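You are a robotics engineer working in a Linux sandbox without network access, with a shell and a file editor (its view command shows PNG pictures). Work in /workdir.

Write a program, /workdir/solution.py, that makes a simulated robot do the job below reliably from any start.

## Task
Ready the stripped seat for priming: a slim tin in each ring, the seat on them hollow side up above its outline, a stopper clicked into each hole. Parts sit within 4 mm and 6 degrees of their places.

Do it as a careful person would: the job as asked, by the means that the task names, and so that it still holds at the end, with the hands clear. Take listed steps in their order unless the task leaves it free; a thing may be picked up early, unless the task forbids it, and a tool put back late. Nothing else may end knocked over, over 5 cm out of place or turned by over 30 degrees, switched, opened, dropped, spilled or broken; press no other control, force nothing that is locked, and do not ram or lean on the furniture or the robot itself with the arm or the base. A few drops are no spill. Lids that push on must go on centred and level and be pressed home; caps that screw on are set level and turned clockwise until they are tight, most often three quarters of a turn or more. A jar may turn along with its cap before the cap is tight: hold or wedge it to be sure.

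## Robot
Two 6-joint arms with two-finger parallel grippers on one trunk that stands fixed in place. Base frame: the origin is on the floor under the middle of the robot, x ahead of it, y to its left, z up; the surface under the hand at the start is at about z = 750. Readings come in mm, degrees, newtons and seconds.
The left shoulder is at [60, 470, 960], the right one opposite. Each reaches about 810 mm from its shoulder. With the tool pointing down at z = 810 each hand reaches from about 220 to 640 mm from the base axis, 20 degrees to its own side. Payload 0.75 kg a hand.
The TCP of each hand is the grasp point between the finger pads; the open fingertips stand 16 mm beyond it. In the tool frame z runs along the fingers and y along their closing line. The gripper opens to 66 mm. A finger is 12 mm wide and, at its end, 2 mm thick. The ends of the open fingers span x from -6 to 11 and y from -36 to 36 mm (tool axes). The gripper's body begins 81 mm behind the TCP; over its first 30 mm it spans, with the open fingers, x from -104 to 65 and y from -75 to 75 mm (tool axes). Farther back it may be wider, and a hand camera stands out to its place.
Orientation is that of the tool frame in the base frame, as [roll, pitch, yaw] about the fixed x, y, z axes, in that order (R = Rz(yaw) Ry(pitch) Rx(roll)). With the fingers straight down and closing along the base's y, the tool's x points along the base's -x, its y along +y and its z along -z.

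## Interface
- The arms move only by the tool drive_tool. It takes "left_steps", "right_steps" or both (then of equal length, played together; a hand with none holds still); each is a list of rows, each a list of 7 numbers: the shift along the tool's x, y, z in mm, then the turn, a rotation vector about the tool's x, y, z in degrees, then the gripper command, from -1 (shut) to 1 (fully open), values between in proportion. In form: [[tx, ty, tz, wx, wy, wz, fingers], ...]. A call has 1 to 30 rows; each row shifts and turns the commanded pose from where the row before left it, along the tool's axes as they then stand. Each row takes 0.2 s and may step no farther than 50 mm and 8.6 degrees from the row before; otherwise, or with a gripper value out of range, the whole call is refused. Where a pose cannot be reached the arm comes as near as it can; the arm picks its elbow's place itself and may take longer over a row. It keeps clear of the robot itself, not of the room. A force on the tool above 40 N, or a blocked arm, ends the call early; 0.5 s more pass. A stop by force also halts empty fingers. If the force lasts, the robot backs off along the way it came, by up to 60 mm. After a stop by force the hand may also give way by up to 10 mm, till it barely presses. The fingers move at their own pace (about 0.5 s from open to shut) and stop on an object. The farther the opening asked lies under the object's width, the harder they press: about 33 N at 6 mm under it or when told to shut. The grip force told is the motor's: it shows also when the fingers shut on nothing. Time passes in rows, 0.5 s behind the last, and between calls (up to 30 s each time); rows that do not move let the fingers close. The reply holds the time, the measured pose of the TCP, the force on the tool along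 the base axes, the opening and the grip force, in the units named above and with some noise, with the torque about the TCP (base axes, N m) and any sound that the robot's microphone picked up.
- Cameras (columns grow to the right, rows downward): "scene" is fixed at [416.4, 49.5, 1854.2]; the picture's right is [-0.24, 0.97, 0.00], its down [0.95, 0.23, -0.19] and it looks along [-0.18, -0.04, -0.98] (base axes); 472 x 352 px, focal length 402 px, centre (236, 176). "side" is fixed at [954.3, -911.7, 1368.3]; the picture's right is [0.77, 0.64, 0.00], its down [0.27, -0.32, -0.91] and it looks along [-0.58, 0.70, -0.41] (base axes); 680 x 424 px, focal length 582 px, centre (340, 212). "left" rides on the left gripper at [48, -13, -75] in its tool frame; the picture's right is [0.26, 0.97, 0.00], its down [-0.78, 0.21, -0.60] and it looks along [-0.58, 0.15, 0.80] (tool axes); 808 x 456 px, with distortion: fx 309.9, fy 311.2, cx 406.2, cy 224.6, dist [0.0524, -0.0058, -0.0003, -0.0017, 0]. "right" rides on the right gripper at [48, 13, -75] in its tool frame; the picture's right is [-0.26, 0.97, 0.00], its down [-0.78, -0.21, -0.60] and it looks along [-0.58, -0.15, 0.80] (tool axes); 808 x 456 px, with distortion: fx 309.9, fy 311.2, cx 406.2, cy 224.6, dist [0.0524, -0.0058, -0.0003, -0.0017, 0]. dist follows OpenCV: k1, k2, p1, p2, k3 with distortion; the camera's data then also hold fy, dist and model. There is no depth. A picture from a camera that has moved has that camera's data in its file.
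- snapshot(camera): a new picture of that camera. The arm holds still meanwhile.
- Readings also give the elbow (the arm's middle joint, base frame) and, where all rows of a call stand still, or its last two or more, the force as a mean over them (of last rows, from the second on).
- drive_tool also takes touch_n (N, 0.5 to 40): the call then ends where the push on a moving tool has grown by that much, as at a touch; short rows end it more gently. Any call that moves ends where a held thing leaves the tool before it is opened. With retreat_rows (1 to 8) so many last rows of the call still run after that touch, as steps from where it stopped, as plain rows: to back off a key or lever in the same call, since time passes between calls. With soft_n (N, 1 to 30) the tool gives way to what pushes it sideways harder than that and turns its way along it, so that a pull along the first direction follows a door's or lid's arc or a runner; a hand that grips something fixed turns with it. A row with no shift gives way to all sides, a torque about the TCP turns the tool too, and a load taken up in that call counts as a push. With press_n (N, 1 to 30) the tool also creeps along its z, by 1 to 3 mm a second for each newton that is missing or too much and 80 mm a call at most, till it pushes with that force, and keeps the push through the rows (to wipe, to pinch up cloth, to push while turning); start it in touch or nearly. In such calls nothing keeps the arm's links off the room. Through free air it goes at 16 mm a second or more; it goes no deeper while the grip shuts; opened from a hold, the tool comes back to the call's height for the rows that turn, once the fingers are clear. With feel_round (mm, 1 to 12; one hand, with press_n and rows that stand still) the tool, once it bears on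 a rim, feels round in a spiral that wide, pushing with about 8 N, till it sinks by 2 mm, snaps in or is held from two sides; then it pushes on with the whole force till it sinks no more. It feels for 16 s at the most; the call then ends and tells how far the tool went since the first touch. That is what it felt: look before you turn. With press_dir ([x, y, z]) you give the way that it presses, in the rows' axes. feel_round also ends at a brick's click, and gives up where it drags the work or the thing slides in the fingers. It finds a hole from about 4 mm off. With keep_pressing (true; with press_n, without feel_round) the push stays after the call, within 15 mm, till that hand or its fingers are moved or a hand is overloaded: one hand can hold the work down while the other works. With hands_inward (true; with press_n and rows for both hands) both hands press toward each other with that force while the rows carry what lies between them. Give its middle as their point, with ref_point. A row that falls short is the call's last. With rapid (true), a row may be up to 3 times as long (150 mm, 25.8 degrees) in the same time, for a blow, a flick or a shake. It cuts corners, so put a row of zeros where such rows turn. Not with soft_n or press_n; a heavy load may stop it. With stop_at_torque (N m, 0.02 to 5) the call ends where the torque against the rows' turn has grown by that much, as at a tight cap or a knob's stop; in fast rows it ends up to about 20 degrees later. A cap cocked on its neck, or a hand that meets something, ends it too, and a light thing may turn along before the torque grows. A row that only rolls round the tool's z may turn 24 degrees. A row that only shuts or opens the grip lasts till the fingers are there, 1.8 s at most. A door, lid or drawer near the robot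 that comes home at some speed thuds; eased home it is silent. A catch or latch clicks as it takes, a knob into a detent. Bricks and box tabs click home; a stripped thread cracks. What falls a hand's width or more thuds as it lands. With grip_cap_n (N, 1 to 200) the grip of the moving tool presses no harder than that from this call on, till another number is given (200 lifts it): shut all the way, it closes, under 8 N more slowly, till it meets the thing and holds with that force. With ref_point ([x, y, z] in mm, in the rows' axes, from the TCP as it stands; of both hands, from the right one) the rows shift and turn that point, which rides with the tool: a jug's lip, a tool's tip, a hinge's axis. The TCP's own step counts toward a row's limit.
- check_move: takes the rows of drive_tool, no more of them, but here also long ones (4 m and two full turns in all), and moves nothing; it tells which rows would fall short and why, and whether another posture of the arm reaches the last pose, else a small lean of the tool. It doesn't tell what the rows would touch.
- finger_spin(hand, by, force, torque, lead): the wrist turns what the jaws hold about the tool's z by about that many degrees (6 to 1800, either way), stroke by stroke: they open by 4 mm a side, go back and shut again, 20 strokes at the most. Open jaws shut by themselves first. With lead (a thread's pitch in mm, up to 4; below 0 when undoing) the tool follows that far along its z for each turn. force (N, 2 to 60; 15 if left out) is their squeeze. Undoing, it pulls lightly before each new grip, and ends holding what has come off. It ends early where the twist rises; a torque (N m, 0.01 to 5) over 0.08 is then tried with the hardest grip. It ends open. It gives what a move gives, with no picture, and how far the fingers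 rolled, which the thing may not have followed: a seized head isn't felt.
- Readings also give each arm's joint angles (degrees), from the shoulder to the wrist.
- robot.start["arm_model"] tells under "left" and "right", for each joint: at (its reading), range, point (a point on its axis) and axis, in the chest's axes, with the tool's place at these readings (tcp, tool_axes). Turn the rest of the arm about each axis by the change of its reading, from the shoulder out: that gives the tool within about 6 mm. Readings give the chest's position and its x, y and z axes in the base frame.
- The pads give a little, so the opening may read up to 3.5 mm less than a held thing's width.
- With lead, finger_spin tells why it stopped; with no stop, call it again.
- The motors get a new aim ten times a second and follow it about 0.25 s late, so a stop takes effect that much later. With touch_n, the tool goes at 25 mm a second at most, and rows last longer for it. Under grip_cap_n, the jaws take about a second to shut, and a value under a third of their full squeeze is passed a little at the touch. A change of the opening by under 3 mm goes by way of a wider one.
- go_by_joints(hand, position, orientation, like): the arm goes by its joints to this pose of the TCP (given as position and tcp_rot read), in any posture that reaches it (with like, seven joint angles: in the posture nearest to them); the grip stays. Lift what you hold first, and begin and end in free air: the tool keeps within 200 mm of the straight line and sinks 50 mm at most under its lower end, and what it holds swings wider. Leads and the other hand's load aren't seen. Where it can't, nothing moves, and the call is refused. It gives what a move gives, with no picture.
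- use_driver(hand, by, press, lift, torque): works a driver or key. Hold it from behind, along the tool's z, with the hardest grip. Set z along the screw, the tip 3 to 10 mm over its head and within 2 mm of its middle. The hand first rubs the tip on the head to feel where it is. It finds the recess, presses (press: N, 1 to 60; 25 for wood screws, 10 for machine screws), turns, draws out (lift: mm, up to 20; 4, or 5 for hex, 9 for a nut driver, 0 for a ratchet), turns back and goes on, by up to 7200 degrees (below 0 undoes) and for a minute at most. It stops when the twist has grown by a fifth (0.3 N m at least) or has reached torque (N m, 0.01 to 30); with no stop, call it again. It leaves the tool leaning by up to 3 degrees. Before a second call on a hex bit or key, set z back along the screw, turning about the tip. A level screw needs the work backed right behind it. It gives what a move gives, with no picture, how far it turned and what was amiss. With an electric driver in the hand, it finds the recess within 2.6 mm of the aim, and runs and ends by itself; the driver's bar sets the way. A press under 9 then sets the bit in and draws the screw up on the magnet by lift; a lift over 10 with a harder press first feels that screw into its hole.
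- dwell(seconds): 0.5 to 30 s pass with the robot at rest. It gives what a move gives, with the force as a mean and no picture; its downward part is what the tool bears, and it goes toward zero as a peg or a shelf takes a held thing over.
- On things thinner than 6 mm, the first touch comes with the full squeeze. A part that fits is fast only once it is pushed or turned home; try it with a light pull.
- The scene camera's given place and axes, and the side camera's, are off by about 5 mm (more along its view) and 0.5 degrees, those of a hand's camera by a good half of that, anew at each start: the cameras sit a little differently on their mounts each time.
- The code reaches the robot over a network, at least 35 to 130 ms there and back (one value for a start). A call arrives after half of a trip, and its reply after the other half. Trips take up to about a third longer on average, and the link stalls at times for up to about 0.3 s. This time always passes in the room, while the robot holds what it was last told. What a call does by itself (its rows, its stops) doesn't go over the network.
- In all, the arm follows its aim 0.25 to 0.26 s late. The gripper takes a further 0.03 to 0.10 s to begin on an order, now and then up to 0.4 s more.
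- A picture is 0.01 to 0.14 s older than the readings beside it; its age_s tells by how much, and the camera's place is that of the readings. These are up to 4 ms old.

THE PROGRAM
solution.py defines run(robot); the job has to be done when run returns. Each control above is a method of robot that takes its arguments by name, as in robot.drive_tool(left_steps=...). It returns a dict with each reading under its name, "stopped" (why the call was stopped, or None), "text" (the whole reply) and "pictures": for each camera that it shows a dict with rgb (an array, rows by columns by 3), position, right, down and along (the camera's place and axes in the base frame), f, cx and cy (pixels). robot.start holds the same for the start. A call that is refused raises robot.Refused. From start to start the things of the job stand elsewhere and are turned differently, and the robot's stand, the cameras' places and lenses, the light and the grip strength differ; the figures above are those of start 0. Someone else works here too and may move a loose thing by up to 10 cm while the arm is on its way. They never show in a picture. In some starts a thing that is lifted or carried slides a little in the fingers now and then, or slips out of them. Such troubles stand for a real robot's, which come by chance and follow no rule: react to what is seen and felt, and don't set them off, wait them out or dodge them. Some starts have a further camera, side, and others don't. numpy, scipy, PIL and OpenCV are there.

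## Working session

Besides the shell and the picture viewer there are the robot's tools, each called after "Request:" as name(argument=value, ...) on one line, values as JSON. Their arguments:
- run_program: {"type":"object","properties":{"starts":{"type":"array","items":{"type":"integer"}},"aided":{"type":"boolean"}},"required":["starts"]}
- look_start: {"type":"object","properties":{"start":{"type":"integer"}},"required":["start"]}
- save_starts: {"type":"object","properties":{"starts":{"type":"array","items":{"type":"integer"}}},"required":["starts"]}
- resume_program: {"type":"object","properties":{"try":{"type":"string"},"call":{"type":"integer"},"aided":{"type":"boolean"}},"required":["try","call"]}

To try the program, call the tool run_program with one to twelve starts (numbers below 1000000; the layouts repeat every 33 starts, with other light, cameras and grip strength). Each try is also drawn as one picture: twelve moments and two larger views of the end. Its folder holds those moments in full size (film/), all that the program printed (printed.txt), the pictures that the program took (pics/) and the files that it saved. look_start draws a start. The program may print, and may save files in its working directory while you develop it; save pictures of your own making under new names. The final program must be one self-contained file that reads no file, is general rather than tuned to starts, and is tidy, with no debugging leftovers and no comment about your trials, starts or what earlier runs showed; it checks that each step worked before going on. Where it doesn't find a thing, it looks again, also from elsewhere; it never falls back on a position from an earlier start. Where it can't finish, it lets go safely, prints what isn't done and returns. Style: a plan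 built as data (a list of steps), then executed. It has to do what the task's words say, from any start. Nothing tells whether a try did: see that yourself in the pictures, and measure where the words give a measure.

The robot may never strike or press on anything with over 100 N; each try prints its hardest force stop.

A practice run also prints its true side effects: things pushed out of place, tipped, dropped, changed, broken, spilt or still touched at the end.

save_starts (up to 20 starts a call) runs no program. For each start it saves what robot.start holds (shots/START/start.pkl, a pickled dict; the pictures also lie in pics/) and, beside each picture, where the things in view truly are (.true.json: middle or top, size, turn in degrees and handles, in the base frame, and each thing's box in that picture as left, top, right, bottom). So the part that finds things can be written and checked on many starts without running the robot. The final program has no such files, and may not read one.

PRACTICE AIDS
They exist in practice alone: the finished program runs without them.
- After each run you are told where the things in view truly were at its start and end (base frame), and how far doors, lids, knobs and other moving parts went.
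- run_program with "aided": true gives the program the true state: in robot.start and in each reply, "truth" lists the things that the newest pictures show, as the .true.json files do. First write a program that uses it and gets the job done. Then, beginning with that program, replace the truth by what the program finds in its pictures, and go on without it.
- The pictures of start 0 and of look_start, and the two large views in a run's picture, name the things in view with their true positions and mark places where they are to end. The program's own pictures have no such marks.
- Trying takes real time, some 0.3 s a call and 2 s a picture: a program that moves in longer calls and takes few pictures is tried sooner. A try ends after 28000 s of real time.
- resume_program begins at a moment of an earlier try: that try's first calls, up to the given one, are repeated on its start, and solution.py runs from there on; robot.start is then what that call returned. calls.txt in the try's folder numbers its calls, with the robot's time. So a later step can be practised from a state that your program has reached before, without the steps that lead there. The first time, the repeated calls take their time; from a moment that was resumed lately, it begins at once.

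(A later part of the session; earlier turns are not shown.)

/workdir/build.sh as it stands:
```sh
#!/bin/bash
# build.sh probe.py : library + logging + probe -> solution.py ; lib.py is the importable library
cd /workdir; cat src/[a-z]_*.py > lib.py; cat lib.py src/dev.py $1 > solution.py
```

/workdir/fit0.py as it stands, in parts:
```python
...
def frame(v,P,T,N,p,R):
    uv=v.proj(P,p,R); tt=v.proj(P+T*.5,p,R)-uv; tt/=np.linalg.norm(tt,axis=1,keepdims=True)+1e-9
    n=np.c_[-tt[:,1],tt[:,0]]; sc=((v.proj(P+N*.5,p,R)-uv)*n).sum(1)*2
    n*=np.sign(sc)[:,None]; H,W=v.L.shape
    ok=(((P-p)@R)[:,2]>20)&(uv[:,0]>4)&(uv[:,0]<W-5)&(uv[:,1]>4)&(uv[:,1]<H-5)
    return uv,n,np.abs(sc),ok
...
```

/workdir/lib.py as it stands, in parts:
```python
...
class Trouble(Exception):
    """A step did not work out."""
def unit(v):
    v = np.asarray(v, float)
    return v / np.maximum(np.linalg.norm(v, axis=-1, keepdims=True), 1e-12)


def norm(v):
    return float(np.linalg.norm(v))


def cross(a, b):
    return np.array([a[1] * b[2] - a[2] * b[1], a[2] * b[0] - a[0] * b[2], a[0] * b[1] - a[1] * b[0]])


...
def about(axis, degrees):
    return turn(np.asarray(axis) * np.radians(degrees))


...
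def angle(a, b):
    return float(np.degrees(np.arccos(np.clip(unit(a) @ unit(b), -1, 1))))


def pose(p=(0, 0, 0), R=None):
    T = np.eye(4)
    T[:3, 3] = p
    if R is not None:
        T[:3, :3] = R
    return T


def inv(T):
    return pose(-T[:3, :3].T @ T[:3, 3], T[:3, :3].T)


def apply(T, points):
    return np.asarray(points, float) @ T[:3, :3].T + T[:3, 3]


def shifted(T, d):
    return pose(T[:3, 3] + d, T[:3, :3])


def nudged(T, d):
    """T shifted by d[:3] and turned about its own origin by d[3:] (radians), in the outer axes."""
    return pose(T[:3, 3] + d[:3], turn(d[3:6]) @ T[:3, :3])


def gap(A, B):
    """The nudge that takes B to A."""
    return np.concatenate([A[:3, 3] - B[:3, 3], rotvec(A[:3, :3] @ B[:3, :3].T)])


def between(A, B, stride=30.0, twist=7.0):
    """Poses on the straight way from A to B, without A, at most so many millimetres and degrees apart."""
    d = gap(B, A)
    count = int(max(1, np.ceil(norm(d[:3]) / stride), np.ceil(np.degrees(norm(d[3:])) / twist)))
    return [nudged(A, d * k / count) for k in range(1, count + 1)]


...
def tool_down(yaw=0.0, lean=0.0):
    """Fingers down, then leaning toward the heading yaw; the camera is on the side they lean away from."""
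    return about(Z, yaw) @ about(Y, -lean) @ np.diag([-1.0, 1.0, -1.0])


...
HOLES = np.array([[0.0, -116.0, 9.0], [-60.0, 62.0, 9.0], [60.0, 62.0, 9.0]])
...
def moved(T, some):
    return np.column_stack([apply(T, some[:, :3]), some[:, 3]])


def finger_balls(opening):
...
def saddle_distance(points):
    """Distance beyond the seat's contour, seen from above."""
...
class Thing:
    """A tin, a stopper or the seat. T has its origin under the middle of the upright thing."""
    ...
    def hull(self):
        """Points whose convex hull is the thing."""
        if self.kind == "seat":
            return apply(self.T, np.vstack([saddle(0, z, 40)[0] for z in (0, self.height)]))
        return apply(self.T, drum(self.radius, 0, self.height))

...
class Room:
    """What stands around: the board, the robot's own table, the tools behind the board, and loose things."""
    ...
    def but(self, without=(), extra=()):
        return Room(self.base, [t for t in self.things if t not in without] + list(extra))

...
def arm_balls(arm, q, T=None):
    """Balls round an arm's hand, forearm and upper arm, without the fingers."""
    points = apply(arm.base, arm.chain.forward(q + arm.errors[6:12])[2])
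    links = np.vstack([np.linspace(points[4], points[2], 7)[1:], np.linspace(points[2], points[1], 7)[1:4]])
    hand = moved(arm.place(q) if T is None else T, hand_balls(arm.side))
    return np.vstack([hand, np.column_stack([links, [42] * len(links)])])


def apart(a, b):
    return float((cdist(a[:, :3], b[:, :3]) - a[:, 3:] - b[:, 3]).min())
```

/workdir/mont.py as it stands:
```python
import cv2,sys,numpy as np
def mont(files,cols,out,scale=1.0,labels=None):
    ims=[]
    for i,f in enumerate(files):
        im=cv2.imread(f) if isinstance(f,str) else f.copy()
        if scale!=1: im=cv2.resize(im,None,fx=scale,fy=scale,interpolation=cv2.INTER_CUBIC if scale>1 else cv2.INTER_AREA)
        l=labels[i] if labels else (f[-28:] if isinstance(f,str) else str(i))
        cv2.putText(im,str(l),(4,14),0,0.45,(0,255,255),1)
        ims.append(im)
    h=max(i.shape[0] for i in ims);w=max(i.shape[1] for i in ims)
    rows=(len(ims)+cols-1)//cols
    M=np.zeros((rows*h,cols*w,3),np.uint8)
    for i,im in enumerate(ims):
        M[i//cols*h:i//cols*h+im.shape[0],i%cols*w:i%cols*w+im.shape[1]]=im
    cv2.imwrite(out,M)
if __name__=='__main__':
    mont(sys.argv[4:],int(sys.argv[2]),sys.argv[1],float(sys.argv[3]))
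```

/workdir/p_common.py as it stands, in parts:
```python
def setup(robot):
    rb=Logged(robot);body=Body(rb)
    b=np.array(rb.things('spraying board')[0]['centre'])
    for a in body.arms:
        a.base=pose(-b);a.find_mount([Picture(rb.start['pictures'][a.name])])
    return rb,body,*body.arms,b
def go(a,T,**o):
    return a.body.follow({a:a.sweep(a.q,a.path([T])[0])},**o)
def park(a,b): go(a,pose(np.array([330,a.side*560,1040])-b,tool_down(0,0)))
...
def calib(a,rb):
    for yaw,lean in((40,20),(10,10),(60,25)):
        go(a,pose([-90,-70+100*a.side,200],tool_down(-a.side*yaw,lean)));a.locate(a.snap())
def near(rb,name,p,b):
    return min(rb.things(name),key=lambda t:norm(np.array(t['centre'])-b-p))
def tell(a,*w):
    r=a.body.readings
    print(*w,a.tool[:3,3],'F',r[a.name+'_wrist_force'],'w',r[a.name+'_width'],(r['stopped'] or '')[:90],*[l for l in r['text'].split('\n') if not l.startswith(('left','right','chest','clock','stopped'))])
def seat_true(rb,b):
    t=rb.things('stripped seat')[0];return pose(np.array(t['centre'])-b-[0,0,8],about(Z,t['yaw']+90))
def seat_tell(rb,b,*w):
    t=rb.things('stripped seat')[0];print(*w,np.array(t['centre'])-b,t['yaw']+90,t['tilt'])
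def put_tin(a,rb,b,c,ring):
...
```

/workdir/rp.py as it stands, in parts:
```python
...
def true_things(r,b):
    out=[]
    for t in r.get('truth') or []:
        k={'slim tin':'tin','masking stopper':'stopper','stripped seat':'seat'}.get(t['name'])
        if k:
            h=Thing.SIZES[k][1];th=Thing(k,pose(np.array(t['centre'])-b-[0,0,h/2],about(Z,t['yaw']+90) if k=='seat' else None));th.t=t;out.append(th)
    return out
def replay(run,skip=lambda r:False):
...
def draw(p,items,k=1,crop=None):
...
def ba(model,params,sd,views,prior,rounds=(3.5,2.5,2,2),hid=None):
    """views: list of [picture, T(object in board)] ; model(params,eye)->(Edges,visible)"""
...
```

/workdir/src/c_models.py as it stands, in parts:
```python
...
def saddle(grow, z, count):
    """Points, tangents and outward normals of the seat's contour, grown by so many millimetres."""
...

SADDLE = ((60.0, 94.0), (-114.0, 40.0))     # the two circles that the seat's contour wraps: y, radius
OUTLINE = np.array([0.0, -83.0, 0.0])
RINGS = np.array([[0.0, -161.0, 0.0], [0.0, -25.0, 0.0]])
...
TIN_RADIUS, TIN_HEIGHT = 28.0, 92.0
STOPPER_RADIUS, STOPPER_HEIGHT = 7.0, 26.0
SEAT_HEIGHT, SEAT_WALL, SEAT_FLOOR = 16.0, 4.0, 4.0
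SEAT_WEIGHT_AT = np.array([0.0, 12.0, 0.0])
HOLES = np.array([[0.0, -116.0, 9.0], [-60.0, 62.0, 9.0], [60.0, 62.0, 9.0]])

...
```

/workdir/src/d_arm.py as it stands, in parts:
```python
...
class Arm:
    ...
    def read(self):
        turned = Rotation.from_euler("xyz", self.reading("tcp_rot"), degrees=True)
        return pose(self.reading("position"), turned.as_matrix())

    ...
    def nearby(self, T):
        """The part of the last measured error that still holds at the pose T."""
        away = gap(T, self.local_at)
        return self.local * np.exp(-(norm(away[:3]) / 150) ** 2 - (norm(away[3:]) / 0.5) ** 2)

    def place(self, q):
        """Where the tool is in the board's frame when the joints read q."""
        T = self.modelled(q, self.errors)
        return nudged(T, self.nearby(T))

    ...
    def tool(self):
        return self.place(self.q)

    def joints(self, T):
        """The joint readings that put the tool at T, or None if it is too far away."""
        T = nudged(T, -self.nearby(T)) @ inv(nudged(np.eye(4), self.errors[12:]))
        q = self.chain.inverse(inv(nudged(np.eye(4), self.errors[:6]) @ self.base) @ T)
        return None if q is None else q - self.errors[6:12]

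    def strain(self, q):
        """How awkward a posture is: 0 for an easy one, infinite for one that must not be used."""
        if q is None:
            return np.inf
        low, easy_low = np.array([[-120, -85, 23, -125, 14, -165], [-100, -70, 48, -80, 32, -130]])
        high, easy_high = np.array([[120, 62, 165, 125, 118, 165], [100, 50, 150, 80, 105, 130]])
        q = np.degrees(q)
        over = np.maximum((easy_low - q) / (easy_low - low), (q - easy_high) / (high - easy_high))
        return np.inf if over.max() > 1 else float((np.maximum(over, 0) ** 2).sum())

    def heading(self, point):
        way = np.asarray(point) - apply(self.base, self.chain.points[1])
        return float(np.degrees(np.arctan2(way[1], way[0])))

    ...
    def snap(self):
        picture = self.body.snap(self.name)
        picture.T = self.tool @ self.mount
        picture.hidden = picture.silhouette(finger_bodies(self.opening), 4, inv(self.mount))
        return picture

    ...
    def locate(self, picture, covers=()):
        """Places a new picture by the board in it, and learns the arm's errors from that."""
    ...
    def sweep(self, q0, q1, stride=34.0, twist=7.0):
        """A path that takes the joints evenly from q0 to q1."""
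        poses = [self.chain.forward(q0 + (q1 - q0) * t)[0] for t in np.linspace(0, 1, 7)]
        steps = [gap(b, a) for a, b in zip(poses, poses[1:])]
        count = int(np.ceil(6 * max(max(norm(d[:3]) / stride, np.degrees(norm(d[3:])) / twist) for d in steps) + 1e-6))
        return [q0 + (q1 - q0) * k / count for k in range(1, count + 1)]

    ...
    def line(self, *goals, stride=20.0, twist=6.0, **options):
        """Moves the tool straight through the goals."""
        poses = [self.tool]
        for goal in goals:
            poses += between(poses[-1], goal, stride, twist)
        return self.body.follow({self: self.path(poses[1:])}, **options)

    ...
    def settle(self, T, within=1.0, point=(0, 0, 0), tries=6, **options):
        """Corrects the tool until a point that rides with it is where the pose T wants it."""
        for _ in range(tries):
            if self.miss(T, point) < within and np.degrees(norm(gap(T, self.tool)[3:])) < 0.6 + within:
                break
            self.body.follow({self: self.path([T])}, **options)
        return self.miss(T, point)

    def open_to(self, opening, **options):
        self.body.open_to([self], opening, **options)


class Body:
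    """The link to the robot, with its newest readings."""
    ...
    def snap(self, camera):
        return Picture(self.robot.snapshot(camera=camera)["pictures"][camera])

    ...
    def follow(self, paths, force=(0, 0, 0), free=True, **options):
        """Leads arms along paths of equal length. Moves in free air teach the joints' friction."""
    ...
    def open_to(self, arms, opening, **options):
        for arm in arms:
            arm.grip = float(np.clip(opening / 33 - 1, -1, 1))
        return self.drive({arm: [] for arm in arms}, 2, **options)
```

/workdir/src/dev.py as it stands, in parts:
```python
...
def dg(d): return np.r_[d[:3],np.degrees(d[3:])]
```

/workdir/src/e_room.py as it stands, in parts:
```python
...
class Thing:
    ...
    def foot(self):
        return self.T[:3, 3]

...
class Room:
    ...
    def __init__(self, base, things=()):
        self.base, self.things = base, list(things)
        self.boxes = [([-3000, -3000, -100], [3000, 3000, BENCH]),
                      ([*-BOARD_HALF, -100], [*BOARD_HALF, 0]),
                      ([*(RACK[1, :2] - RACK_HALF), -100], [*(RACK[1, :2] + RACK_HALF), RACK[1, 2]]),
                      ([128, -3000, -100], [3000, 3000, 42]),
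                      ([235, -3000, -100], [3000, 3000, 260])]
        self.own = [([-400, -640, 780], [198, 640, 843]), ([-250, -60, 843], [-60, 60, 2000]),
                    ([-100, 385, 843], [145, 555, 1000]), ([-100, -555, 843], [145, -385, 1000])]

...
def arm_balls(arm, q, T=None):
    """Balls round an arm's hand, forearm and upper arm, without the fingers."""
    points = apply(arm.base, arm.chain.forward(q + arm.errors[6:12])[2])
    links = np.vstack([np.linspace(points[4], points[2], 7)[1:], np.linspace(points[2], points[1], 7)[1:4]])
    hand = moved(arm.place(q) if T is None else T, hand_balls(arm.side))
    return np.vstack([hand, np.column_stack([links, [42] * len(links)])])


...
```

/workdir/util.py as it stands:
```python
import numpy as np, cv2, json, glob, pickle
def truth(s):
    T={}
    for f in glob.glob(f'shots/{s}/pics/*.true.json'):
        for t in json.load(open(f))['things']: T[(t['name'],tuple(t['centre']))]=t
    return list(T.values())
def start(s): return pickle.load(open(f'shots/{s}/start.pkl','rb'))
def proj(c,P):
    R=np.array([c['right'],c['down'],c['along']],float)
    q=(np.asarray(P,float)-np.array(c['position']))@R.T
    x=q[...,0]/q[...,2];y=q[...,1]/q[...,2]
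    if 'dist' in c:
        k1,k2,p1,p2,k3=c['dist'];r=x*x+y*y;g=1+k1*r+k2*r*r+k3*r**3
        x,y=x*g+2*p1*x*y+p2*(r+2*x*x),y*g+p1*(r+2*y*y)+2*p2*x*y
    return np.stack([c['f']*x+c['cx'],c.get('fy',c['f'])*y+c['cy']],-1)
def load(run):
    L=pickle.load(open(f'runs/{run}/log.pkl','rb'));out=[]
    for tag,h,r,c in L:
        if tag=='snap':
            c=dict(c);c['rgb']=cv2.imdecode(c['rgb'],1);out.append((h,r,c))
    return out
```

View /workdir/v/b.png

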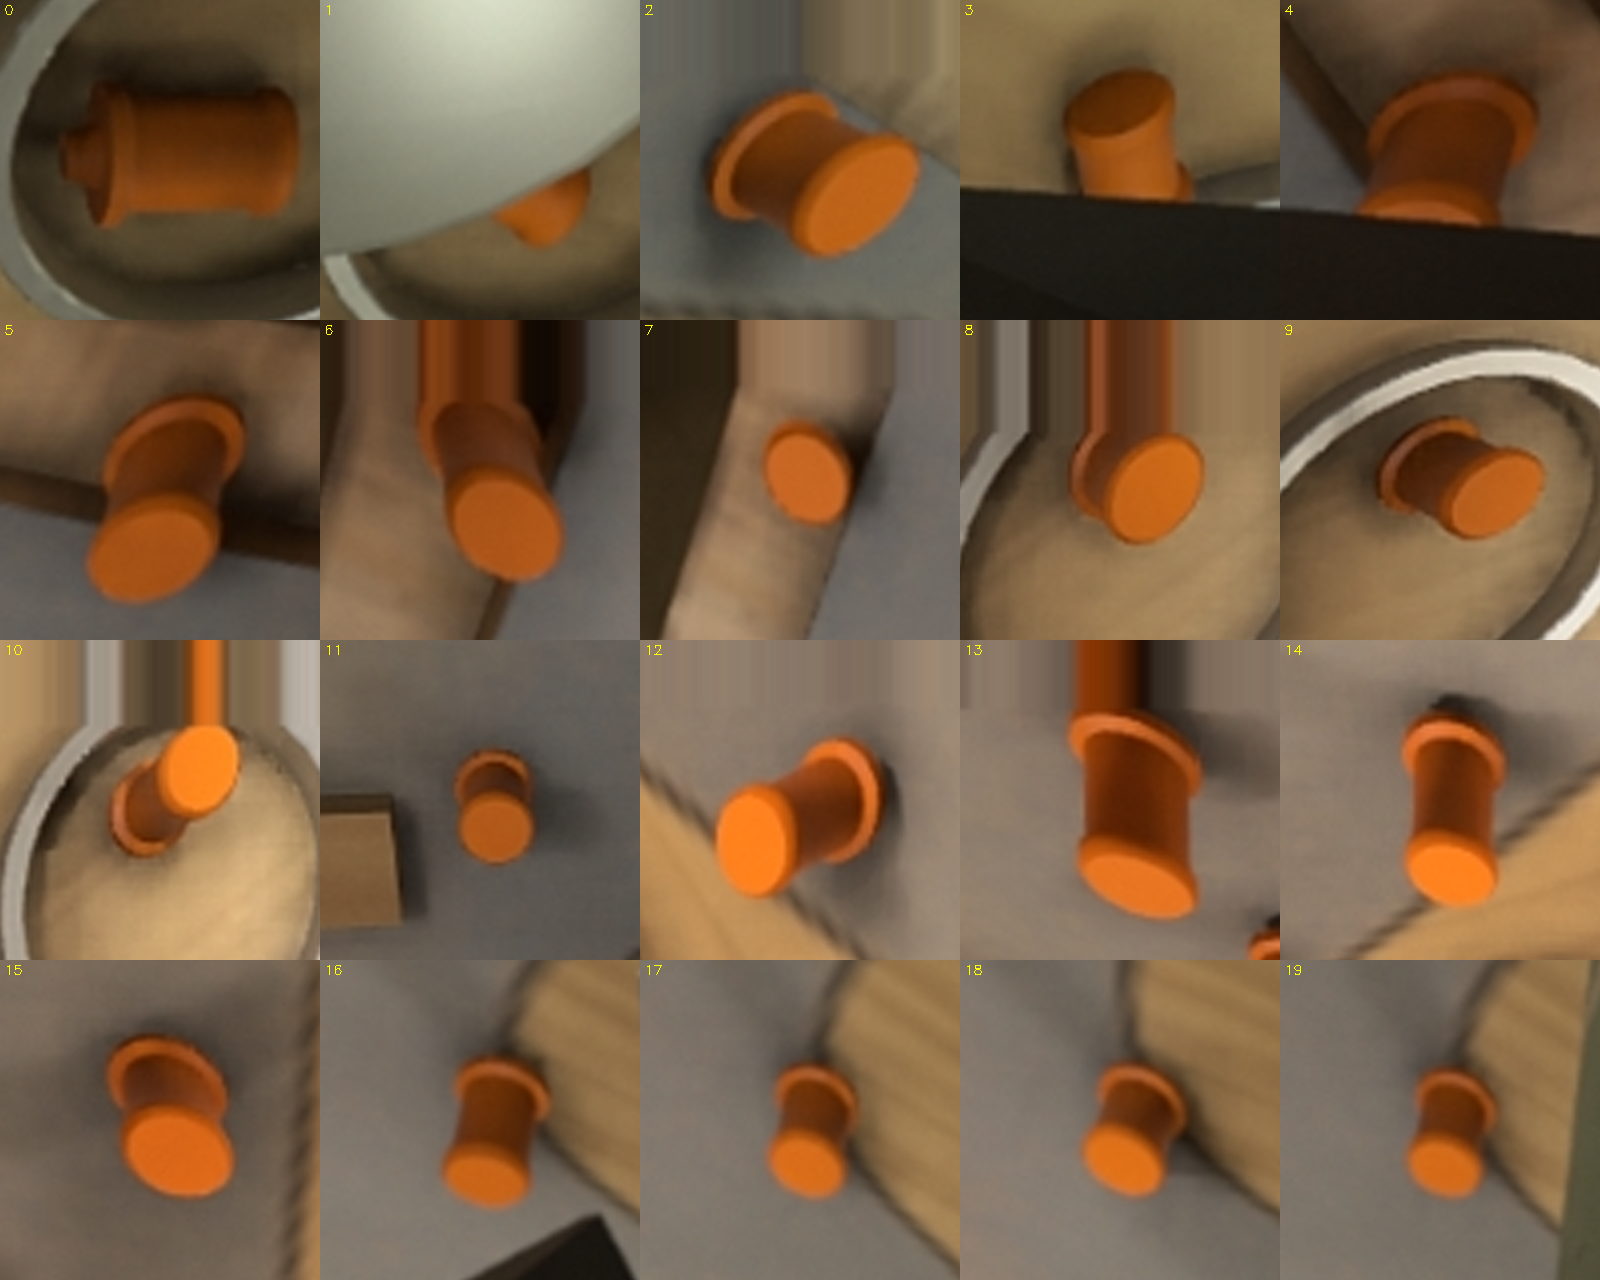

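```bash
cd /workdir
python - <<'E'
s=open('src/c_models.py').read()
s=s.replace("((60.0, 94.0), (-114.0, 40.0))","((59.8, 94.2), (-113.6, 40.4))").replace("HOLES = np.array([[0.0, -116.0, 9.0], [-60.0, 62.0, 9.0], [60.0, 62.0, 9.0]])","HOLES = np.array([[0.0, -121.5, 7.7], [-58.0, 61.7, 7.7], [58.0, 61.7, 7.7]])").replace("16.0, 4.0, 4.0","16.0, 4.0, 3.8")
open('src/c_models.py','w').write(s)
E
cat > src/g_plans.py <<'E'


# ---------------------------------------------------------------- choosing postures and ways

PAD = np.array([3.0, 0.0, 7.0])      # the middle of the fingertips' pads, in the tool's frame
TIPS = np.array([[8.2, 0.0, 15.5], [-1.0, 0.0, 15.5]])
SEAT_PLACE = pose(OUTLINE + TIN_HEIGHT * Z)
CARRY_HEIGHT = TIN_HEIGHT + 24
PINCH_OPENING = 22.0


def tight(clearance, least, ample):
    return np.inf if clearance < least else (max(ample - clearance, 0) / (ample - least)) ** 2


def awkward(arm, T, room, opening, skip=(), other=None):
    """The cost of having the tool at T: strain of the posture and nearness to things."""
    q = arm.joints(T)
    cost = arm.strain(q)
    if cost < np.inf:
        cost += tight(room.clearance(moved(T, finger_balls(opening)), skip, floor=False), 1.5, 9)
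    if cost < np.inf:
        links = arm_balls(arm, q, T)
        cost += tight(room.clearance(links), 5, 22) + (0 if other is None else tight(apart(links, other), 18, 50))
    return cost


def total(costs):
    """Sums lazily, giving up at the first cost that is infinite."""
    whole = 0.0
    for cost in costs:
        whole += cost
        if whole == np.inf:
            break
    return whole


def raised(arm, q, height):
    """A posture with the tool so much higher, drawn toward the shoulder as far as need be."""
    T = arm.place(q)
    back = -about(Z, arm.heading(T[:3, 3])) @ X
    options = [arm.joints(shifted(T, height * Z + d * back)) for d in (0, 25, 50, 90, 140, -40)]
    best = min(range(len(options)), key=lambda k: arm.strain(options[k]) + 0.1 * k)
    return options[best] if arm.strain(options[best]) < np.inf else None


def route(arm, goal, room, other):
    """A path of joint readings to the goal that keeps the arm and its load clear of things and of the other arm."""
    hand = np.vstack([finger_balls(max(arm.opening, 33 * (arm.grip + 1))), arm.load])

    def clearance(q):
        T = arm.place(q)
        some = np.vstack([arm_balls(arm, q, T), moved(T, hand)])
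        return min(room.clearance(some), apart(some, other) - 20)

    start, best = arm.q, (-np.inf, None)
    ends = [(arm.place(q)[:3, 3], clearance(q)) for q in (start, goal)]
    lifts = (0, 40, 90, 150, 220)
    for first, last in sorted(((a, b) for a in lifts for b in lifts), key=sum):
        stops = [start] + [raised(arm, q, h) for q, h in ((start, first), (goal, last)) if h] + [goal]
        if any(q is None for q in stops):
            continue
        spare = np.inf
        for q in (q for a, b in zip(stops, stops[1:]) for q in arm.sweep(a, b, 15, 4)):
            at = arm.place(q)[:3, 3]
            spare = min(spare, clearance(q) - min(30, *(c - 3 + 0.25 * norm(at - p) for p, c in ends)))
            if spare < min(best[0], 0):
                break
        if spare > best[0]:
            best = spare, [q for a, b in zip(stops, stops[1:]) for q in arm.sweep(a, b)]
        if spare >= 0:
            break
    return best[1] if best[0] > -12 else None


def hover(T, height=25.0, back=35.0):
    return shifted(T, height * Z) @ pose([0, 0, -back])


def pinches(count=48):
    """Ways to pinch the seat's rim: the place on the rim, the lean, and the tool's pose in the seat's frame."""
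    for point, tangent, _ in zip(*saddle(-SEAT_WALL / 2, 0, count)):
        for way, lean in ((w, lean) for w in (tangent, -tangent) for lean in (0, 15, 30, 42)):
            R = tool_down(np.degrees(np.arctan2(way[1], way[0])), lean)
            p = point - R @ PAD
            p[2] = SEAT_FLOOR + 1.2 - (TIPS @ R.T)[:, 2].min()
            yield point, lean, pose(p, R)


def seat_at(x, y, yaw):
    """The seat's pose on the board with its weight at x, y."""
    return pose([x, y, 0], about(Z, yaw)) @ pose(-SEAT_WEIGHT_AT)


def yaw_of(T):
    return float(np.degrees(np.arctan2(T[1, 0], T[0, 0])))


def cleared(x, y, yaw, room, seat):
    """The seat's pose near x, y, pushed toward the robot and toward the rear until it touches nothing."""
    x = min(x, x + 117 - seat.at(seat_at(x, y, yaw)).hull()[:, 0].max())
    things = [t.hull() for t in room.things if t is not seat and t.kind == "tin"]
    while things and saddle_distance(apply(inv(seat_at(x, y, yaw)), np.vstack(things))).min() < 14:
        y += 3
    return seat_at(x, y, yaw)


def carry_stops(start):
    return [start, shifted(start, CARRY_HEIGHT * Z), shifted(SEAT_PLACE, (CARRY_HEIGHT - TIN_HEIGHT) * Z), SEAT_PLACE]


def plan_carry(arms, room, seat, stops):
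    """The cost, and a pinch for each hand, such that the seat's weight lies between them on its way through the stops."""
    rooms = [room.but([seat], [seat.at(S)]) for S in stops]
    options = []
    for arm in arms:
        options.append([])
        for point, lean, G in pinches():
            poses = [(S @ G, r) for S, r in zip(stops, rooms)] + [(hover(stops[k] @ G), rooms[k]) for k in (0, -1)]
            if total(arm.strain(arm.joints(T)) for T, _ in poses[::-1]) < np.inf:
                cost = total(awkward(arm, T, r, PINCH_OPENING, r.things[-1:]) for T, r in poses) + lean / 60
                options[-1] += [(cost, point, G)] * (cost < np.inf)
    pairs = []
    for (cost_a, a, A), (cost_b, b, B) in ((a, b) for a in options[0] for b in options[1]):
        off = norm(cross(unit(b - a), SEAT_WEIGHT_AT - a))
        if off < 14 and norm(b - a) > 170:
            pairs.append((cost_a + cost_b + (off / 9) ** 2, A, B))
    best = np.inf, None
    for cost, A, B in sorted(pairs, key=lambda pair: pair[0])[:150]:
        if cost >= best[0]:
            break
        ends = [(S @ A, S @ B) for S in (stops[0], stops[-1])]
        ends += [(hover(a), hover(b)) for a, b in ends]
        cost += total(tight(apart(*(arm_balls(arm, arm.joints(T), T) for arm, T in zip(arms, end))), 25, 70) for end in ends)
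        best = min(best, (cost, (A, B)), key=lambda option: option[0])
    return best


def plan_pick_up_place(arms, room, seat):
    """Where on the board the seat should lie for both hands to take it up."""
    options = [cleared(x, 100, yaw, room, seat) for x, yaw in ((-10, 0), (-20, -15), (-35, -15), (-20, -30), (-40, -30),
                                                             (-55, -25), (-25, -45), (-45, -45))]
    costs = [plan_carry(arms, room, seat, carry_stops(S))[0] + abs(yaw_of(S)) / 60 for S in options]
    if min(costs) == np.inf:
        raise Trouble("the hands cannot both reach the seat")
    return options[int(np.argmin(costs))], min(costs)


def plan_drag(arms, room, seat, goal):
    """A hand, a pinch and the seat's poses for sliding it as far toward the goal as one pinch allows."""
    start, end = apply(seat.T, SEAT_WEIGHT_AT), apply(goal, SEAT_WEIGHT_AT)
    short = (yaw_of(goal) - yaw_of(seat.T) + 180) % 360 - 180
    best = np.inf, None
    for turning in [short] + [short - 360 * np.sign(short)] * (abs(short) > 130):
        count = int(max(2, norm(end - start) / 25, abs(turning) / 10))
        way = [seat.T] + [cleared(*(start + (end - start) * t ** (1 + abs(turning) / 120))[:2], yaw_of(seat.T) + turning * t, room, seat)
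                          for t in np.linspace(0, 1, count + 1)[1:-1]] + [goal]
        rooms = [room.but([seat], [seat.at(S)]) for S in way]
        for arm, (point, lean, G) in ((arm, pinch) for arm in arms for pinch in pinches(24)):
            costs = [awkward(arm, hover(seat.T @ G), room, PINCH_OPENING)]
            for S, r in zip(way, rooms):
                if costs[-1] < np.inf:
                    costs.append(awkward(arm, S @ G, r, PINCH_OPENING, r.things[-1:]))
            costs = [cost for cost in costs if cost < np.inf]
            done = len(costs) - 2
            if done > 0:
                cost = (max(costs) + norm(point - SEAT_WEIGHT_AT) / 60 + lean / 40 + abs(turning) / 100
                        + (done < count) * (5 + 5 * (1 - done / count)))
                best = min(best, (cost, (arm, G, way[1:done + 1])), key=lambda option: option[0])
    if best[1] is None:
        raise Trouble("no hand can slide the seat")
    return best[1]
E
./build.sh p.py; cat > t3.py <<'E'
from rp import *
from util import start,truth
import time
class F: pass
seen=set()
for s in range(33):
    T=truth(s);b=np.array([t for t in T if t['name']=='spraying board'][0]['centre'])
    th=[t for t in true_things({'truth':T},b) if t.kind=='seat'];seat=th[0]
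    rev=abs(yaw_of(seat.T))>90
    if tuple(b) in seen and not rev: continue
    f=F();f.start=start(s);body=Body(f)
    for a in body.arms:a.base=pose(-b)
    room=Room(pose(-b),[Thing('tin',pose(r)) for r in RINGS]+[seat]);t0=time.time()
    if tuple(b) not in seen:
        try:S,c=plan_pick_up_place(body.arms,room,seat)
        except Trouble as e:print(s,b,e);continue
    else: S,c=cleared(-20,100,-15,room,seat),0
    seen.add(tuple(b));t1=time.time()
    a,G,way=plan_drag(body.arms,room,seat,S)
    print(s,b[:2],'pick',apply(S,SEAT_WEIGHT_AT)[:2],round(yaw_of(S)),round(c,1),'drag',a.name,G[:3,3],len(way),way[-1] is S,round(t1-t0,1),round(time.time()-t1,1))
E
python t3.py
```

```text
0 [372. 120.] pick [-55. 100.] -25 1.4 drag left [85.65 25.07 20.5 ] 7 True 11.2 1.3
1 [472.  70.] pick [-55. 100.] -25 1.6 drag left [-75.65  -5.59  20.5 ] 6 True 9.3 1.4
2 [422.  20.] pick [-55. 100.] -25 0.8 drag left [-75.65  -5.59  20.5 ] 7 True 11.7 1.6
3 [422.  70.] pick [-55. 100.] -25 1.3 drag left [-75.65  -5.59  20.5 ] 7 True 10.4 1.5
4 [522. -30. 759.] the hands cannot both reach the seat
5 [422.  20.] pick [-20. 160.] -15 0 drag left [-77.51   0.12  20.5 ] 17 True 0.0 2.9
6 [472. -30.] pick [-45. 100.] -45 2.4 drag left [-75.65  -5.59  20.5 ] 6 True 6.4 0.8
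7 [472. 120.] pick [-45. 100.] -45 2.5 drag left [-75.65  -5.59  20.5 ] 7 True 8.2 1.2
8 [572.  70. 759.] the hands cannot both reach the seat
9 [522. 120.] pick [-45. 100.] -45 4.4 drag left [-75.65  -5.59  20.5 ] 7 True 6.9 1.2
10 [422.  20.] pick [-20. 160.] -15 0 drag left [-77.51   0.12  20.5 ] 16 True 0.0 2.7
12 [372.  20.] pick [-55. 100.] -25 0.6 drag left [-85.65  25.07  20.5 ] 7 True 9.1 1.2
13 [522.  70.] pick [-45. 100.] -45 3.0 drag left [-67.5  -30.54  20.5 ] 11 True 5.7 0.8
19 [422.  20.] pick [-20. 160.] -15 0 drag left [-77.51   0.12  20.5 ] 17 True 0.0 2.5
20 [522. -30. 759.] the hands cannot both reach the seat
21 [522.  20.] pick [-45. 100.] -45 3.1 drag left [-77.51   0.12  20.5 ] 7 True 4.4 0.8
22 [522.  70.] pick [-20. 160.] -15 0 drag left [-67.5  -30.54  20.5 ] 16 True 0.0 3.3
24 [572.  70. 759.] the hands cannot both reach the seat
25 [572. -30. 759.] the hands cannot both reach the seat
29 [372.  20.] pick [-20. 160.] -15 0 drag left [77.51  0.12 20.5 ] 15 True 0.0 2.5
30 [372.  70.] pick [-55. 100.] -25 1.0 drag left [85.65 25.07 20.5 ] 9 True 8.7 1.4
```

```bash
cd /workdir && python - <<'E'
s=open('src/g_plans.py').read()
a=s.index("def carry_stops");b=s.index("def plan_drag")
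new='''def pinch_costs(arm, room, seat, S, lift, some):
    """Those of the pinches (cost, place, pose) that serve with the seat at S and lifted from there, with their costs."""
    low, high = (room.but([seat], [seat.at(T)]) for T in (S, shifted(S, lift * Z)))
    kept = []
    for cost, point, G in some:
        checks = [(shifted(S @ G, lift * Z), high), (S @ G, low), (hover(S @ G), low)]
        cost += total(awkward(arm, T, r, PINCH_OPENING, r.things[-1:]) for T, r in checks)
        kept += [(cost, point, G)] * (cost < np.inf)
    return kept


def pair_up(arms, options, stops):
    """The cost and the best two pinches that have the seat's weight between them and keep the hands apart."""
    pairs = []
    for (cost_a, a, A), (cost_b, b, B) in ((a, b) for a in options[0] for b in options[1]):
        off = norm(cross(unit(b - a), SEAT_WEIGHT_AT - a))
        if off < 22 and norm(b - a) > 160:
            pairs.append((cost_a + cost_b + (off / 10) ** 2, A, B))
    best = np.inf, None
    for cost, A, B in sorted(pairs, key=lambda pair: pair[0])[:150]:
        if cost >= best[0]:
            break
        ends = [(S @ A, S @ B) for S in stops]
        ends += [(hover(a), hover(b)) for a, b in ends]
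        cost += total(tight(apart(*(arm_balls(arm, arm.joints(T), T) for arm, T in zip(arms, end))), 25, 70) for end in ends)
        best = min(best, (cost, (A, B)), key=lambda option: option[0])
    return best


def plan_carry(arms, room, seat, starts):
    """For each pose that the seat may start from, the cost of carrying it onto the tins, and the pinches."""
    every = [(lean / 60, point, G) for point, lean, G in pinches()]
    at_place = [pinch_costs(arm, room, seat, SEAT_PLACE, CARRY_HEIGHT - TIN_HEIGHT, every) for arm in arms]
    plans = []
    for S in starts:
        options = [pinch_costs(arm, room, seat, S, CARRY_HEIGHT - S[2, 3], some) for arm, some in zip(arms, at_place)]
        plans.append(pair_up(arms, options, [S, SEAT_PLACE]))
    return plans


def plan_pick_up_place(arms, room, seat):
    """Where on the board the seat should lie for both hands to take it up."""
    starts = [shifted(cleared(x, 90, yaw, room, seat), more * Y)
              for x, yaw in ((-15, -10), (-45, -25), (-25, -45), (-50, -45), (-50, -65), (-50, -85)) for more in (0, 30)]
    costs = [cost + abs(yaw_of(S)) / 60 for S, (cost, _) in zip(starts, plan_carry(arms, room, seat, starts))]
    if min(costs) == np.inf:
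        raise Trouble("the hands cannot both reach the seat")
    return starts[int(np.argmin(costs))], min(costs)


'''
s=s[:a]+new+s[b:]
s=s.replace("for lean in (0, 15, 30, 42))","for lean in (0, 18, 32, 42, 50))")
open('src/g_plans.py','w').write(s)
s=open('src/d_arm.py').read()
s=s.replace('''        T = nudged(T, -self.nearby(T)) @ inv(''','''        if norm(apply(T, [0, 0, -200]) - apply(self.base, self.chain.points[1])) > 640:
            return None
        T = nudged(T, -self.nearby(T)) @ inv(''')
open('src/d_arm.py','w').write(s)
s=open('t3.py').read()
s=s[:s.index("    seen.add")].replace("if tuple(b) in seen and not rev: continue","if tuple(b) in seen: continue")+'''    seen.add(tuple(b));t1=time.time()
    c,G=plan_carry(body.arms,room,seat,[S])[0]
    print(s,b[:2],'pick',apply(S,SEAT_WEIGHT_AT)[:2],round(yaw_of(S)),round(c,1),[(g[:2,3].round(),round(angle(g[:3,2],-Z))) for g in G],round(t1-t0,1))
'''
open('t3.py','w').write(s)
E
./build.sh p.py; python t3.py
```

```text
0 [372. 120.] pick [-45. 105.] -25 1.2 [(array([-36., 145.]), 0), (array([  39., -119.]), 32)] 8.6
1 [472.  70.] pick [-50.  90.] -45 0.9 [(array([-36., 145.]), 0), (array([  39., -119.]), 32)] 6.1
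2 [422.  20.] pick [-45. 105.] -25 0.4 [(array([-21., 150.]), 0), (array([  23., -144.]), 18)] 7.1
3 [422.  70.] pick [-45. 105.] -25 1.0 [(array([-21., 150.]), 0), (array([  33., -134.]), 32)] 6.8
4 [522. -30.] pick [-50.  90.] -45 3.1 [(array([ 21., 150.]), 50), (array([ -23., -144.]), 18)] 2.5
6 [472. -30.] pick [-50. 120.] -45 1.6 [(array([ 22., 149.]), 42), (array([ -23., -144.]), 18)] 4.5
7 [472. 120.] pick [-50.  90.] -45 1.4 [(array([-36., 145.]), 0), (array([  38., -121.]), 50)] 5.8
8 [572.  70.] pick [-50.  93.] -65 9.5 [(array([  5., 152.]), 50), (array([ -38., -121.]), 50)] 1.4
9 [522. 120.] pick [-50.  90.] -45 2.9 [(array([-36., 145.]), 0), (array([  38., -121.]), 50)] 4.2
12 [372.  20.] pick [-45. 105.] -25 0.1 [(array([ -5., 152.]), 0), (array([  11., -151.]), 0)] 7.7
13 [522.  70.] pick [-50.  90.] -45 1.9 [(array([-23., 149.]), 18), (array([  32., -135.]), 42)] 3.3
21 [522.  20.] pick [-50.  90.] -45 2.4 [(array([ 22., 149.]), 42), (array([ -34., -132.]), 18)] 2.6
25 [572. -30. 759.] the hands cannot both reach the seat
30 [372.  70.] pick [-45. 105.] -25 0.6 [(array([-21., 150.]), 0), (array([  34., -132.]), 18)] 6.9
```

```bash
cd /workdir && cat > t4.py <<'E'
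from rp import *
from util import start,truth
class F: pass
for s in (25,):
    T=truth(s);b=np.array([t for t in T if t['name']=='spraying board'][0]['centre'])
    seat=[t for t in true_things({'truth':T},b) if t.kind=='seat'][0]
    f=F();f.start=start(s);body=Body(f)
    for a in body.arms:a.base=pose(-b)
    room=Room(pose(-b),[Thing('tin',pose(r)) for r in RINGS]+[seat]);a=body.arms[0];r=room.but([seat],[seat.at(SEAT_PLACE)])
    for p,lean,G in pinches():
        Ts=[SEAT_PLACE@G,shifted(SEAT_PLACE@G,24*Z),hover(SEAT_PLACE@G)];q=a.joints(Ts[0])
        if q is not None: print(p[:2].round(),lean,np.degrees(q).round(),np.array([awkward(a,T,r,22,r.things[-1:]) for T in Ts]))
E
python t4.py
```

```text
[-74. -10.] 50 [ 49.  63.  35.  29.  38. -39.] [inf inf inf]
[-79.   5.] 42 [ 49.  64.  30.  20.  49. -31.] [inf inf inf]
[-79.   5.] 50 [ 48.  57.  46.  34.  34. -45.] [inf inf inf]
[-84.  20.] 42 [ 48.  57.  42.  23.  43. -35.] [inf inf inf]
[-84.  20.] 50 [ 47.  53.  55.  38.  31. -51.] [ inf  inf 0.87]
[-89.  36.] 32 [ 48.  63.  27.  16.  62. -30.] [inf inf inf]
[-89.  36.] 42 [ 47.  53.  50.  28.  42. -43.] [inf inf inf]
[-89.  36.] 50 [ 46.  50.  60.  45.  31. -60.] [ inf  inf 0.45]
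[-92.  51.] 32 [ 46.  61.  31.  22.  64. -44.] [inf inf inf]
[-92.  51.] 42 [ 44.  54.  50.  36.  48. -58.] [inf inf inf]
[-92.  51.] 50 [ 43.  51.  59.  51.  41. -73.] [ inf  inf 0.65]
[-92.  68.] 32 [ 44.  62.  29.  26.  70. -56.] [inf inf inf]
[-92.  68.] 42 [ 41.  55.  46.  40.  58. -69.] [inf inf inf]
[-92.  68.] 50 [ 40.  54.  54.  52.  52. -81.] [inf inf inf]
[-89.  83.] 32 [ 41.  69.  15.  29.  81. -64.] [inf inf inf]
[-89.  83.] 42 [ 39.  60.  37.  41.  69. -77.] [inf inf inf]
[-89.  83.] 50 [ 37.  58.  44.  51.  65. -86.] [inf inf inf]
[-84.  99.] 50 [ 35.  69.  23.  50.  81. -85.] [inf inf inf]
[-24. 149.] 42 [ 53.  61.  35. -41.  71.  77.] [inf inf inf]
[-24. 149.] 50 [ 55.  59.  42. -51.  67.  86.] [inf inf inf]
[ -8. 152.] 32 [ 48.  62.  28. -27.  71.  58.] [inf inf inf]
[ -8. 152.] 42 [ 50.  56.  45. -40.  59.  70.] [inf inf inf]
[ -8. 152.] 50 [ 52.  54.  53. -52.  54.  82.] [inf inf inf]
[  8. 152.] 32 [ 46.  61.  31. -22.  64.  46.] [inf inf inf]
[  8. 152.] 42 [ 47.  54.  49. -36.  50.  60.] [inf inf inf]
[  8. 152.] 50 [ 49.  51.  58. -51.  43.  74.] [ inf  inf 0.66]
[ 24. 149.] 32 [ 43.  62.  28. -16.  62.  32.] [inf inf inf]
[ 24. 149.] 42 [ 45.  53.  50. -29.  42.  45.] [inf inf inf]
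[ 24. 149.] 50 [ 46.  50.  60. -46.  33.  62.] [ inf  inf 0.45]
[ 39. 143.] 42 [ 42.  55.  47. -18.  39.  27.] [inf inf inf]
[ 39. 143.] 50 [ 42.  51.  58. -32.  25.  41.] [ inf  inf 0.58]
[ 53. 135.] 42 [39. 59. 39. -4. 40.  6.] [inf inf inf]
[ 53. 135.] 50 [39. 54. 53. -8. 23. 10.] [ inf  inf 1.02]
[ 65. 125.] 42 [ 37.  70.  17.   7.  52. -10.] [inf inf inf]
[ 65. 125.] 50 [ 37.  59.  43.  13.  29. -17.] [inf inf inf]
[ 76. 113.] 50 [ 34.  74.  13.  22.  47. -29.] [inf inf inf]
```

```bash
cd /workdir && sed -i 's/np.linspace(points\[2\], points\[1\], 7)\[1:4\]/np.linspace(points[2], points[1], 7)[1:3]/; s/\[145, 555, 1000\]/[145, 555, 940]/; s/\[145, -385, 1000\]/[145, -385, 940]/' src/e_room.py && sed -i 's/\[\[120, 62, 165, 125, 118, 165\], \[100, 50, 150, 80, 105, 130\]\]/[[120, 65, 165, 125, 118, 165], [100, 54, 150, 80, 105, 130]]/' src/d_arm.py && ./build.sh p.py && python t3.py
cat >> p_common.py <<'E'
def other_balls(a):
    o=a.body.arms[a.name=='left'];return np.vstack([arm_balls(o,o.q),moved(o.tool,finger_balls(o.opening))])
def travel(a,T,room):
    path=route(a,a.path([T])[0],room,other_balls(a));assert path,'no route';return a.body.follow({a:path})
def both(body,holds,stops,stride=15,**o):
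    poses=[stops[0]]
    for S in stops[1:]:poses+=between(poses[-1],S,stride,4)
    return body.follow({a:a.path([S@h for S in poses[1:]]) for a,h in zip(body.arms,holds)},**o)
def seat_job(rb,body,b,room):
    L,R=body.arms;seat=Thing('seat',seat_true(rb,b));room.things.append(seat)
    S0,c=plan_pick_up_place(body.arms,room,seat);rb.tag='drag'
    for k in range(3):
        a,G,way=plan_drag(body.arms,room,seat,S0);a.open_to(PINCH_OPENING);travel(a,hover(seat.T@G),room);a.snap()
        T=seat.T@G;a.line(shifted(T,22*Z));a.settle(shifted(T,22*Z),1.5);a.line(T,stride=5);a.settle(T,1.2,tries=3);a.open_to(0)
        a.line(*[shifted(S@G,Z) for S in way],stride=15,twist=5,free=False);a.open_to(PINCH_OPENING);a.line(shifted(a.tool,25*Z),hover(a.tool))
        a.snap();seat.T=seat_true(rb,b)
        if way[-1] is S0:break
    print('dragged',dg(gap(seat.T,S0)));park(a,b)
    c,Gs=plan_carry(body.arms,room,seat,[seat.T])[0];rb.tag='pinch'
    for a,G in zip(body.arms,Gs):
        a.open_to(PINCH_OPENING);T=seat.T@G;travel(a,hover(T),room);a.locate(a.snap(),[t.hull() for t in room.things])
    for a,G in zip(body.arms,Gs):
        T=seat.T@G;a.line(shifted(T,22*Z));a.settle(shifted(T,22*Z),1.5);a.line(T,stride=5);a.settle(T,1.2,tries=3)
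    body.open_to(body.arms,0);holds=[inv(seat.T)@a.tool for a in body.arms];[tell(a,'pinch',G[:2,3]) for a,G in zip(body.arms,Gs)];rb.tag='carry'
    both(body,holds,[seat.T,shifted(seat.T,30*Z)],6,force=3*Z,rest=3);[tell(a,'lift') for a in body.arms];L.snap();seat_tell(rb,b,'seat')
    up=shifted(seat.T,CARRY_HEIGHT*Z);over=shifted(SEAT_PLACE,(CARRY_HEIGHT-TIN_HEIGHT)*Z)
    both(body,holds,[shifted(seat.T,30*Z),up,over,shifted(SEAT_PLACE,10*Z)],force=3*Z)
    for k in range(2):body.follow({a:a.path([shifted(SEAT_PLACE,7*Z)@h]) for a,h in zip(body.arms,holds)},force=3*Z)
    [tell(a,'over',dg(gap(a.tool@inv(h),SEAT_PLACE))) for a,h in zip(body.arms,holds)];L.snap();R.snap();seat_tell(rb,b,'seat')
    both(body,holds,[shifted(SEAT_PLACE,7*Z),shifted(SEAT_PLACE,-1*Z)],2,free=False);[tell(a,'down',dg(gap(a.tool@inv(h),SEAT_PLACE))) for a,h in zip(body.arms,holds)]
    body.open_to(body.arms,PINCH_OPENING);rb.tag='placed'
    for a in body.arms:a.line(shifted(a.tool,25*Z),hover(a.tool));a.snap()
    seat_tell(rb,b,'placed');seat.T=seat_true(rb,b);return seat
def stopper_grip(foot,yaw,lean):
    R=tool_down(yaw,lean);return pose(foot+15.5*Z-R@PAD,R)
def tins_job(rb,body,b):
    L,R=body.arms
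    tins=sorted([np.array(t['centre'])-b for t in rb.things('slim tin')],key=lambda p:p[1])
    park(L,b);calib(R,rb)
    put_tin(R,rb,b,tins[1],RINGS[1]);put_tin(R,rb,b,tins[0],RINGS[0])
    go(R,shifted(R.tool,[-60,-60,60]));park(R,b);calib(L,rb)
E
cat > p6.py <<'E'
def main(robot):
    rb,body,L,R,b=setup(robot)
    stoppers=[Thing('stopper',pose(np.array(t['centre'])-b-13*Z)) for t in rb.things('masking stopper')];seat0=rb.things('stripped seat')
    tins_job(rb,body,b);park(L,b);body.snap('scene')
    room=Room(pose(-b),[Thing('tin',pose(r)) for r in RINGS]+stoppers)
    seat=seat_job(rb,body,b,room);go(L,shifted(L.tool,60*Z));park(L,b);a=R;print('calls',rb.n)
    for s,h in zip(sorted(stoppers,key=lambda s:s.foot[1])[:2],HOLES):
        hole=apply(seat.T,h);lean=20;G=stopper_grip(s.foot,a.heading(s.foot),lean);rb.tag='stopper'
        a.open_to(30);travel(a,hover(G,35,40),room);a.locate(a.snap(),[t.hull() for t in room.things])
        a.line(shifted(G,25*Z));a.settle(shifted(G,25*Z),1.0);a.snap();a.line(G,stride=5);a.settle(G,0.8);a.snap();a.open_to(0);tell(a,'shut')
        hold=inv(a.tool)@s.T;a.line(shifted(G,40*Z));a.snap();room.things.remove(s)
        P=pose(hole,about(Z,a.heading(hole)-a.heading(s.foot)))@inv(hold);rb.tag='insert';tip=hold[:3,3]
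        travel(a,shifted(P,40*Z),room);a.locate(a.snap(),[t.hull() for t in room.things]);a.line(shifted(P,8*Z),stride=6);a.settle(shifted(P,5*Z),0.8,tip);a.snap()
        def st(*w):
            a.snap();t=near(rb,'masking stopper',hole,b);tell(a,*w,'tip',apply(a.tool,tip)-hole,'true',np.array(t['centre'])-b-13*Z-hole,t['tilt'],'seat tilt',rb.things('stripped seat')[0]['tilt'])
        st('above');a.line(shifted(P,-5*Z),stride=2,free=False);st('down')
        for f in(3,6,10,15,22):
            body.follow({a:a.path([shifted(P,-5.5*Z)]*3)},force=-f*Z,free=False,rest=1);st('push',f)
            if 'click' in body.readings['text'].lower() or rb.things('stripped seat')[0]['tilt']>2:break
        body.follow({a:[a.q]*3},free=False);a.open_to(30);a.line(shifted(a.tool,35*Z));st('let go');seat_tell(rb,b,'seat')
E
cat p_common.py p6.py > p.py; ./build.sh p.py; python -c "import solution"
```

```text
0 [372. 120.] pick [-45. 105.] -25 0.3 [(array([-36., 145.]), 0), (array([  39., -117.]), 18)] 9.4
1 [472.  70.] pick [-45. 105.] -25 0.3 [(array([-36., 145.]), 0), (array([  39., -117.]), 18)] 7.4
2 [422.  20.] pick [-45. 105.] -25 0.0 [(array([ 11., 151.]), 0), (array([  -5., -152.]), 0)] 8.7
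3 [422.  70.] pick [-45. 105.] -25 0.0 [(array([ 11., 151.]), 0), (array([  -5., -152.]), 0)] 8.2
4 [522. -30.] pick [-45. 105.] -25 0.7 [(array([ 38., 144.]), 32), (array([ -40., -115.]), 0)] 4.9
6 [472. -30.] pick [-45. 105.] -25 0.3 [(array([  9., 152.]), 18), (array([  -5., -152.]), 0)] 7.4
7 [472. 120.] pick [-45. 105.] -25 0.6 [(array([ 42., 142.]), 0), (array([ -39., -119.]), 32)] 9.5
8 [572.  70.] pick [-45. 105.] -25 1.1 [(array([-23., 149.]), 18), (array([  33., -134.]), 32)] 4.5
9 [522. 120.] pick [-45. 105.] -25 1.0 [(array([-21., 150.]), 0), (array([  32., -135.]), 42)] 7.9
12 [372.  20.] pick [-15. 174.] -10 0.2 [(array([ 27., 148.]), 0), (array([ -20., -146.]), 0)] 12.2
13 [522.  70.] pick [-45. 105.] -25 0.5 [(array([-36., 145.]), 0), (array([  39., -119.]), 32)] 7.5
21 [522.  20.] pick [-45. 105.] -25 0.4 [(array([  9., 152.]), 18), (array([  -5., -152.]), 0)] 7.3
25 [572. -30.] pick [-25.  99.] -45 0.8 [(array([  6., 152.]), 42), (array([  -5., -152.]), 0)] 4.0
30 [372.  70.] pick [-45. 105.] -25 0.1 [(array([-21., 150.]), 0), (array([  25., -143.]), 0)] 10.4
```

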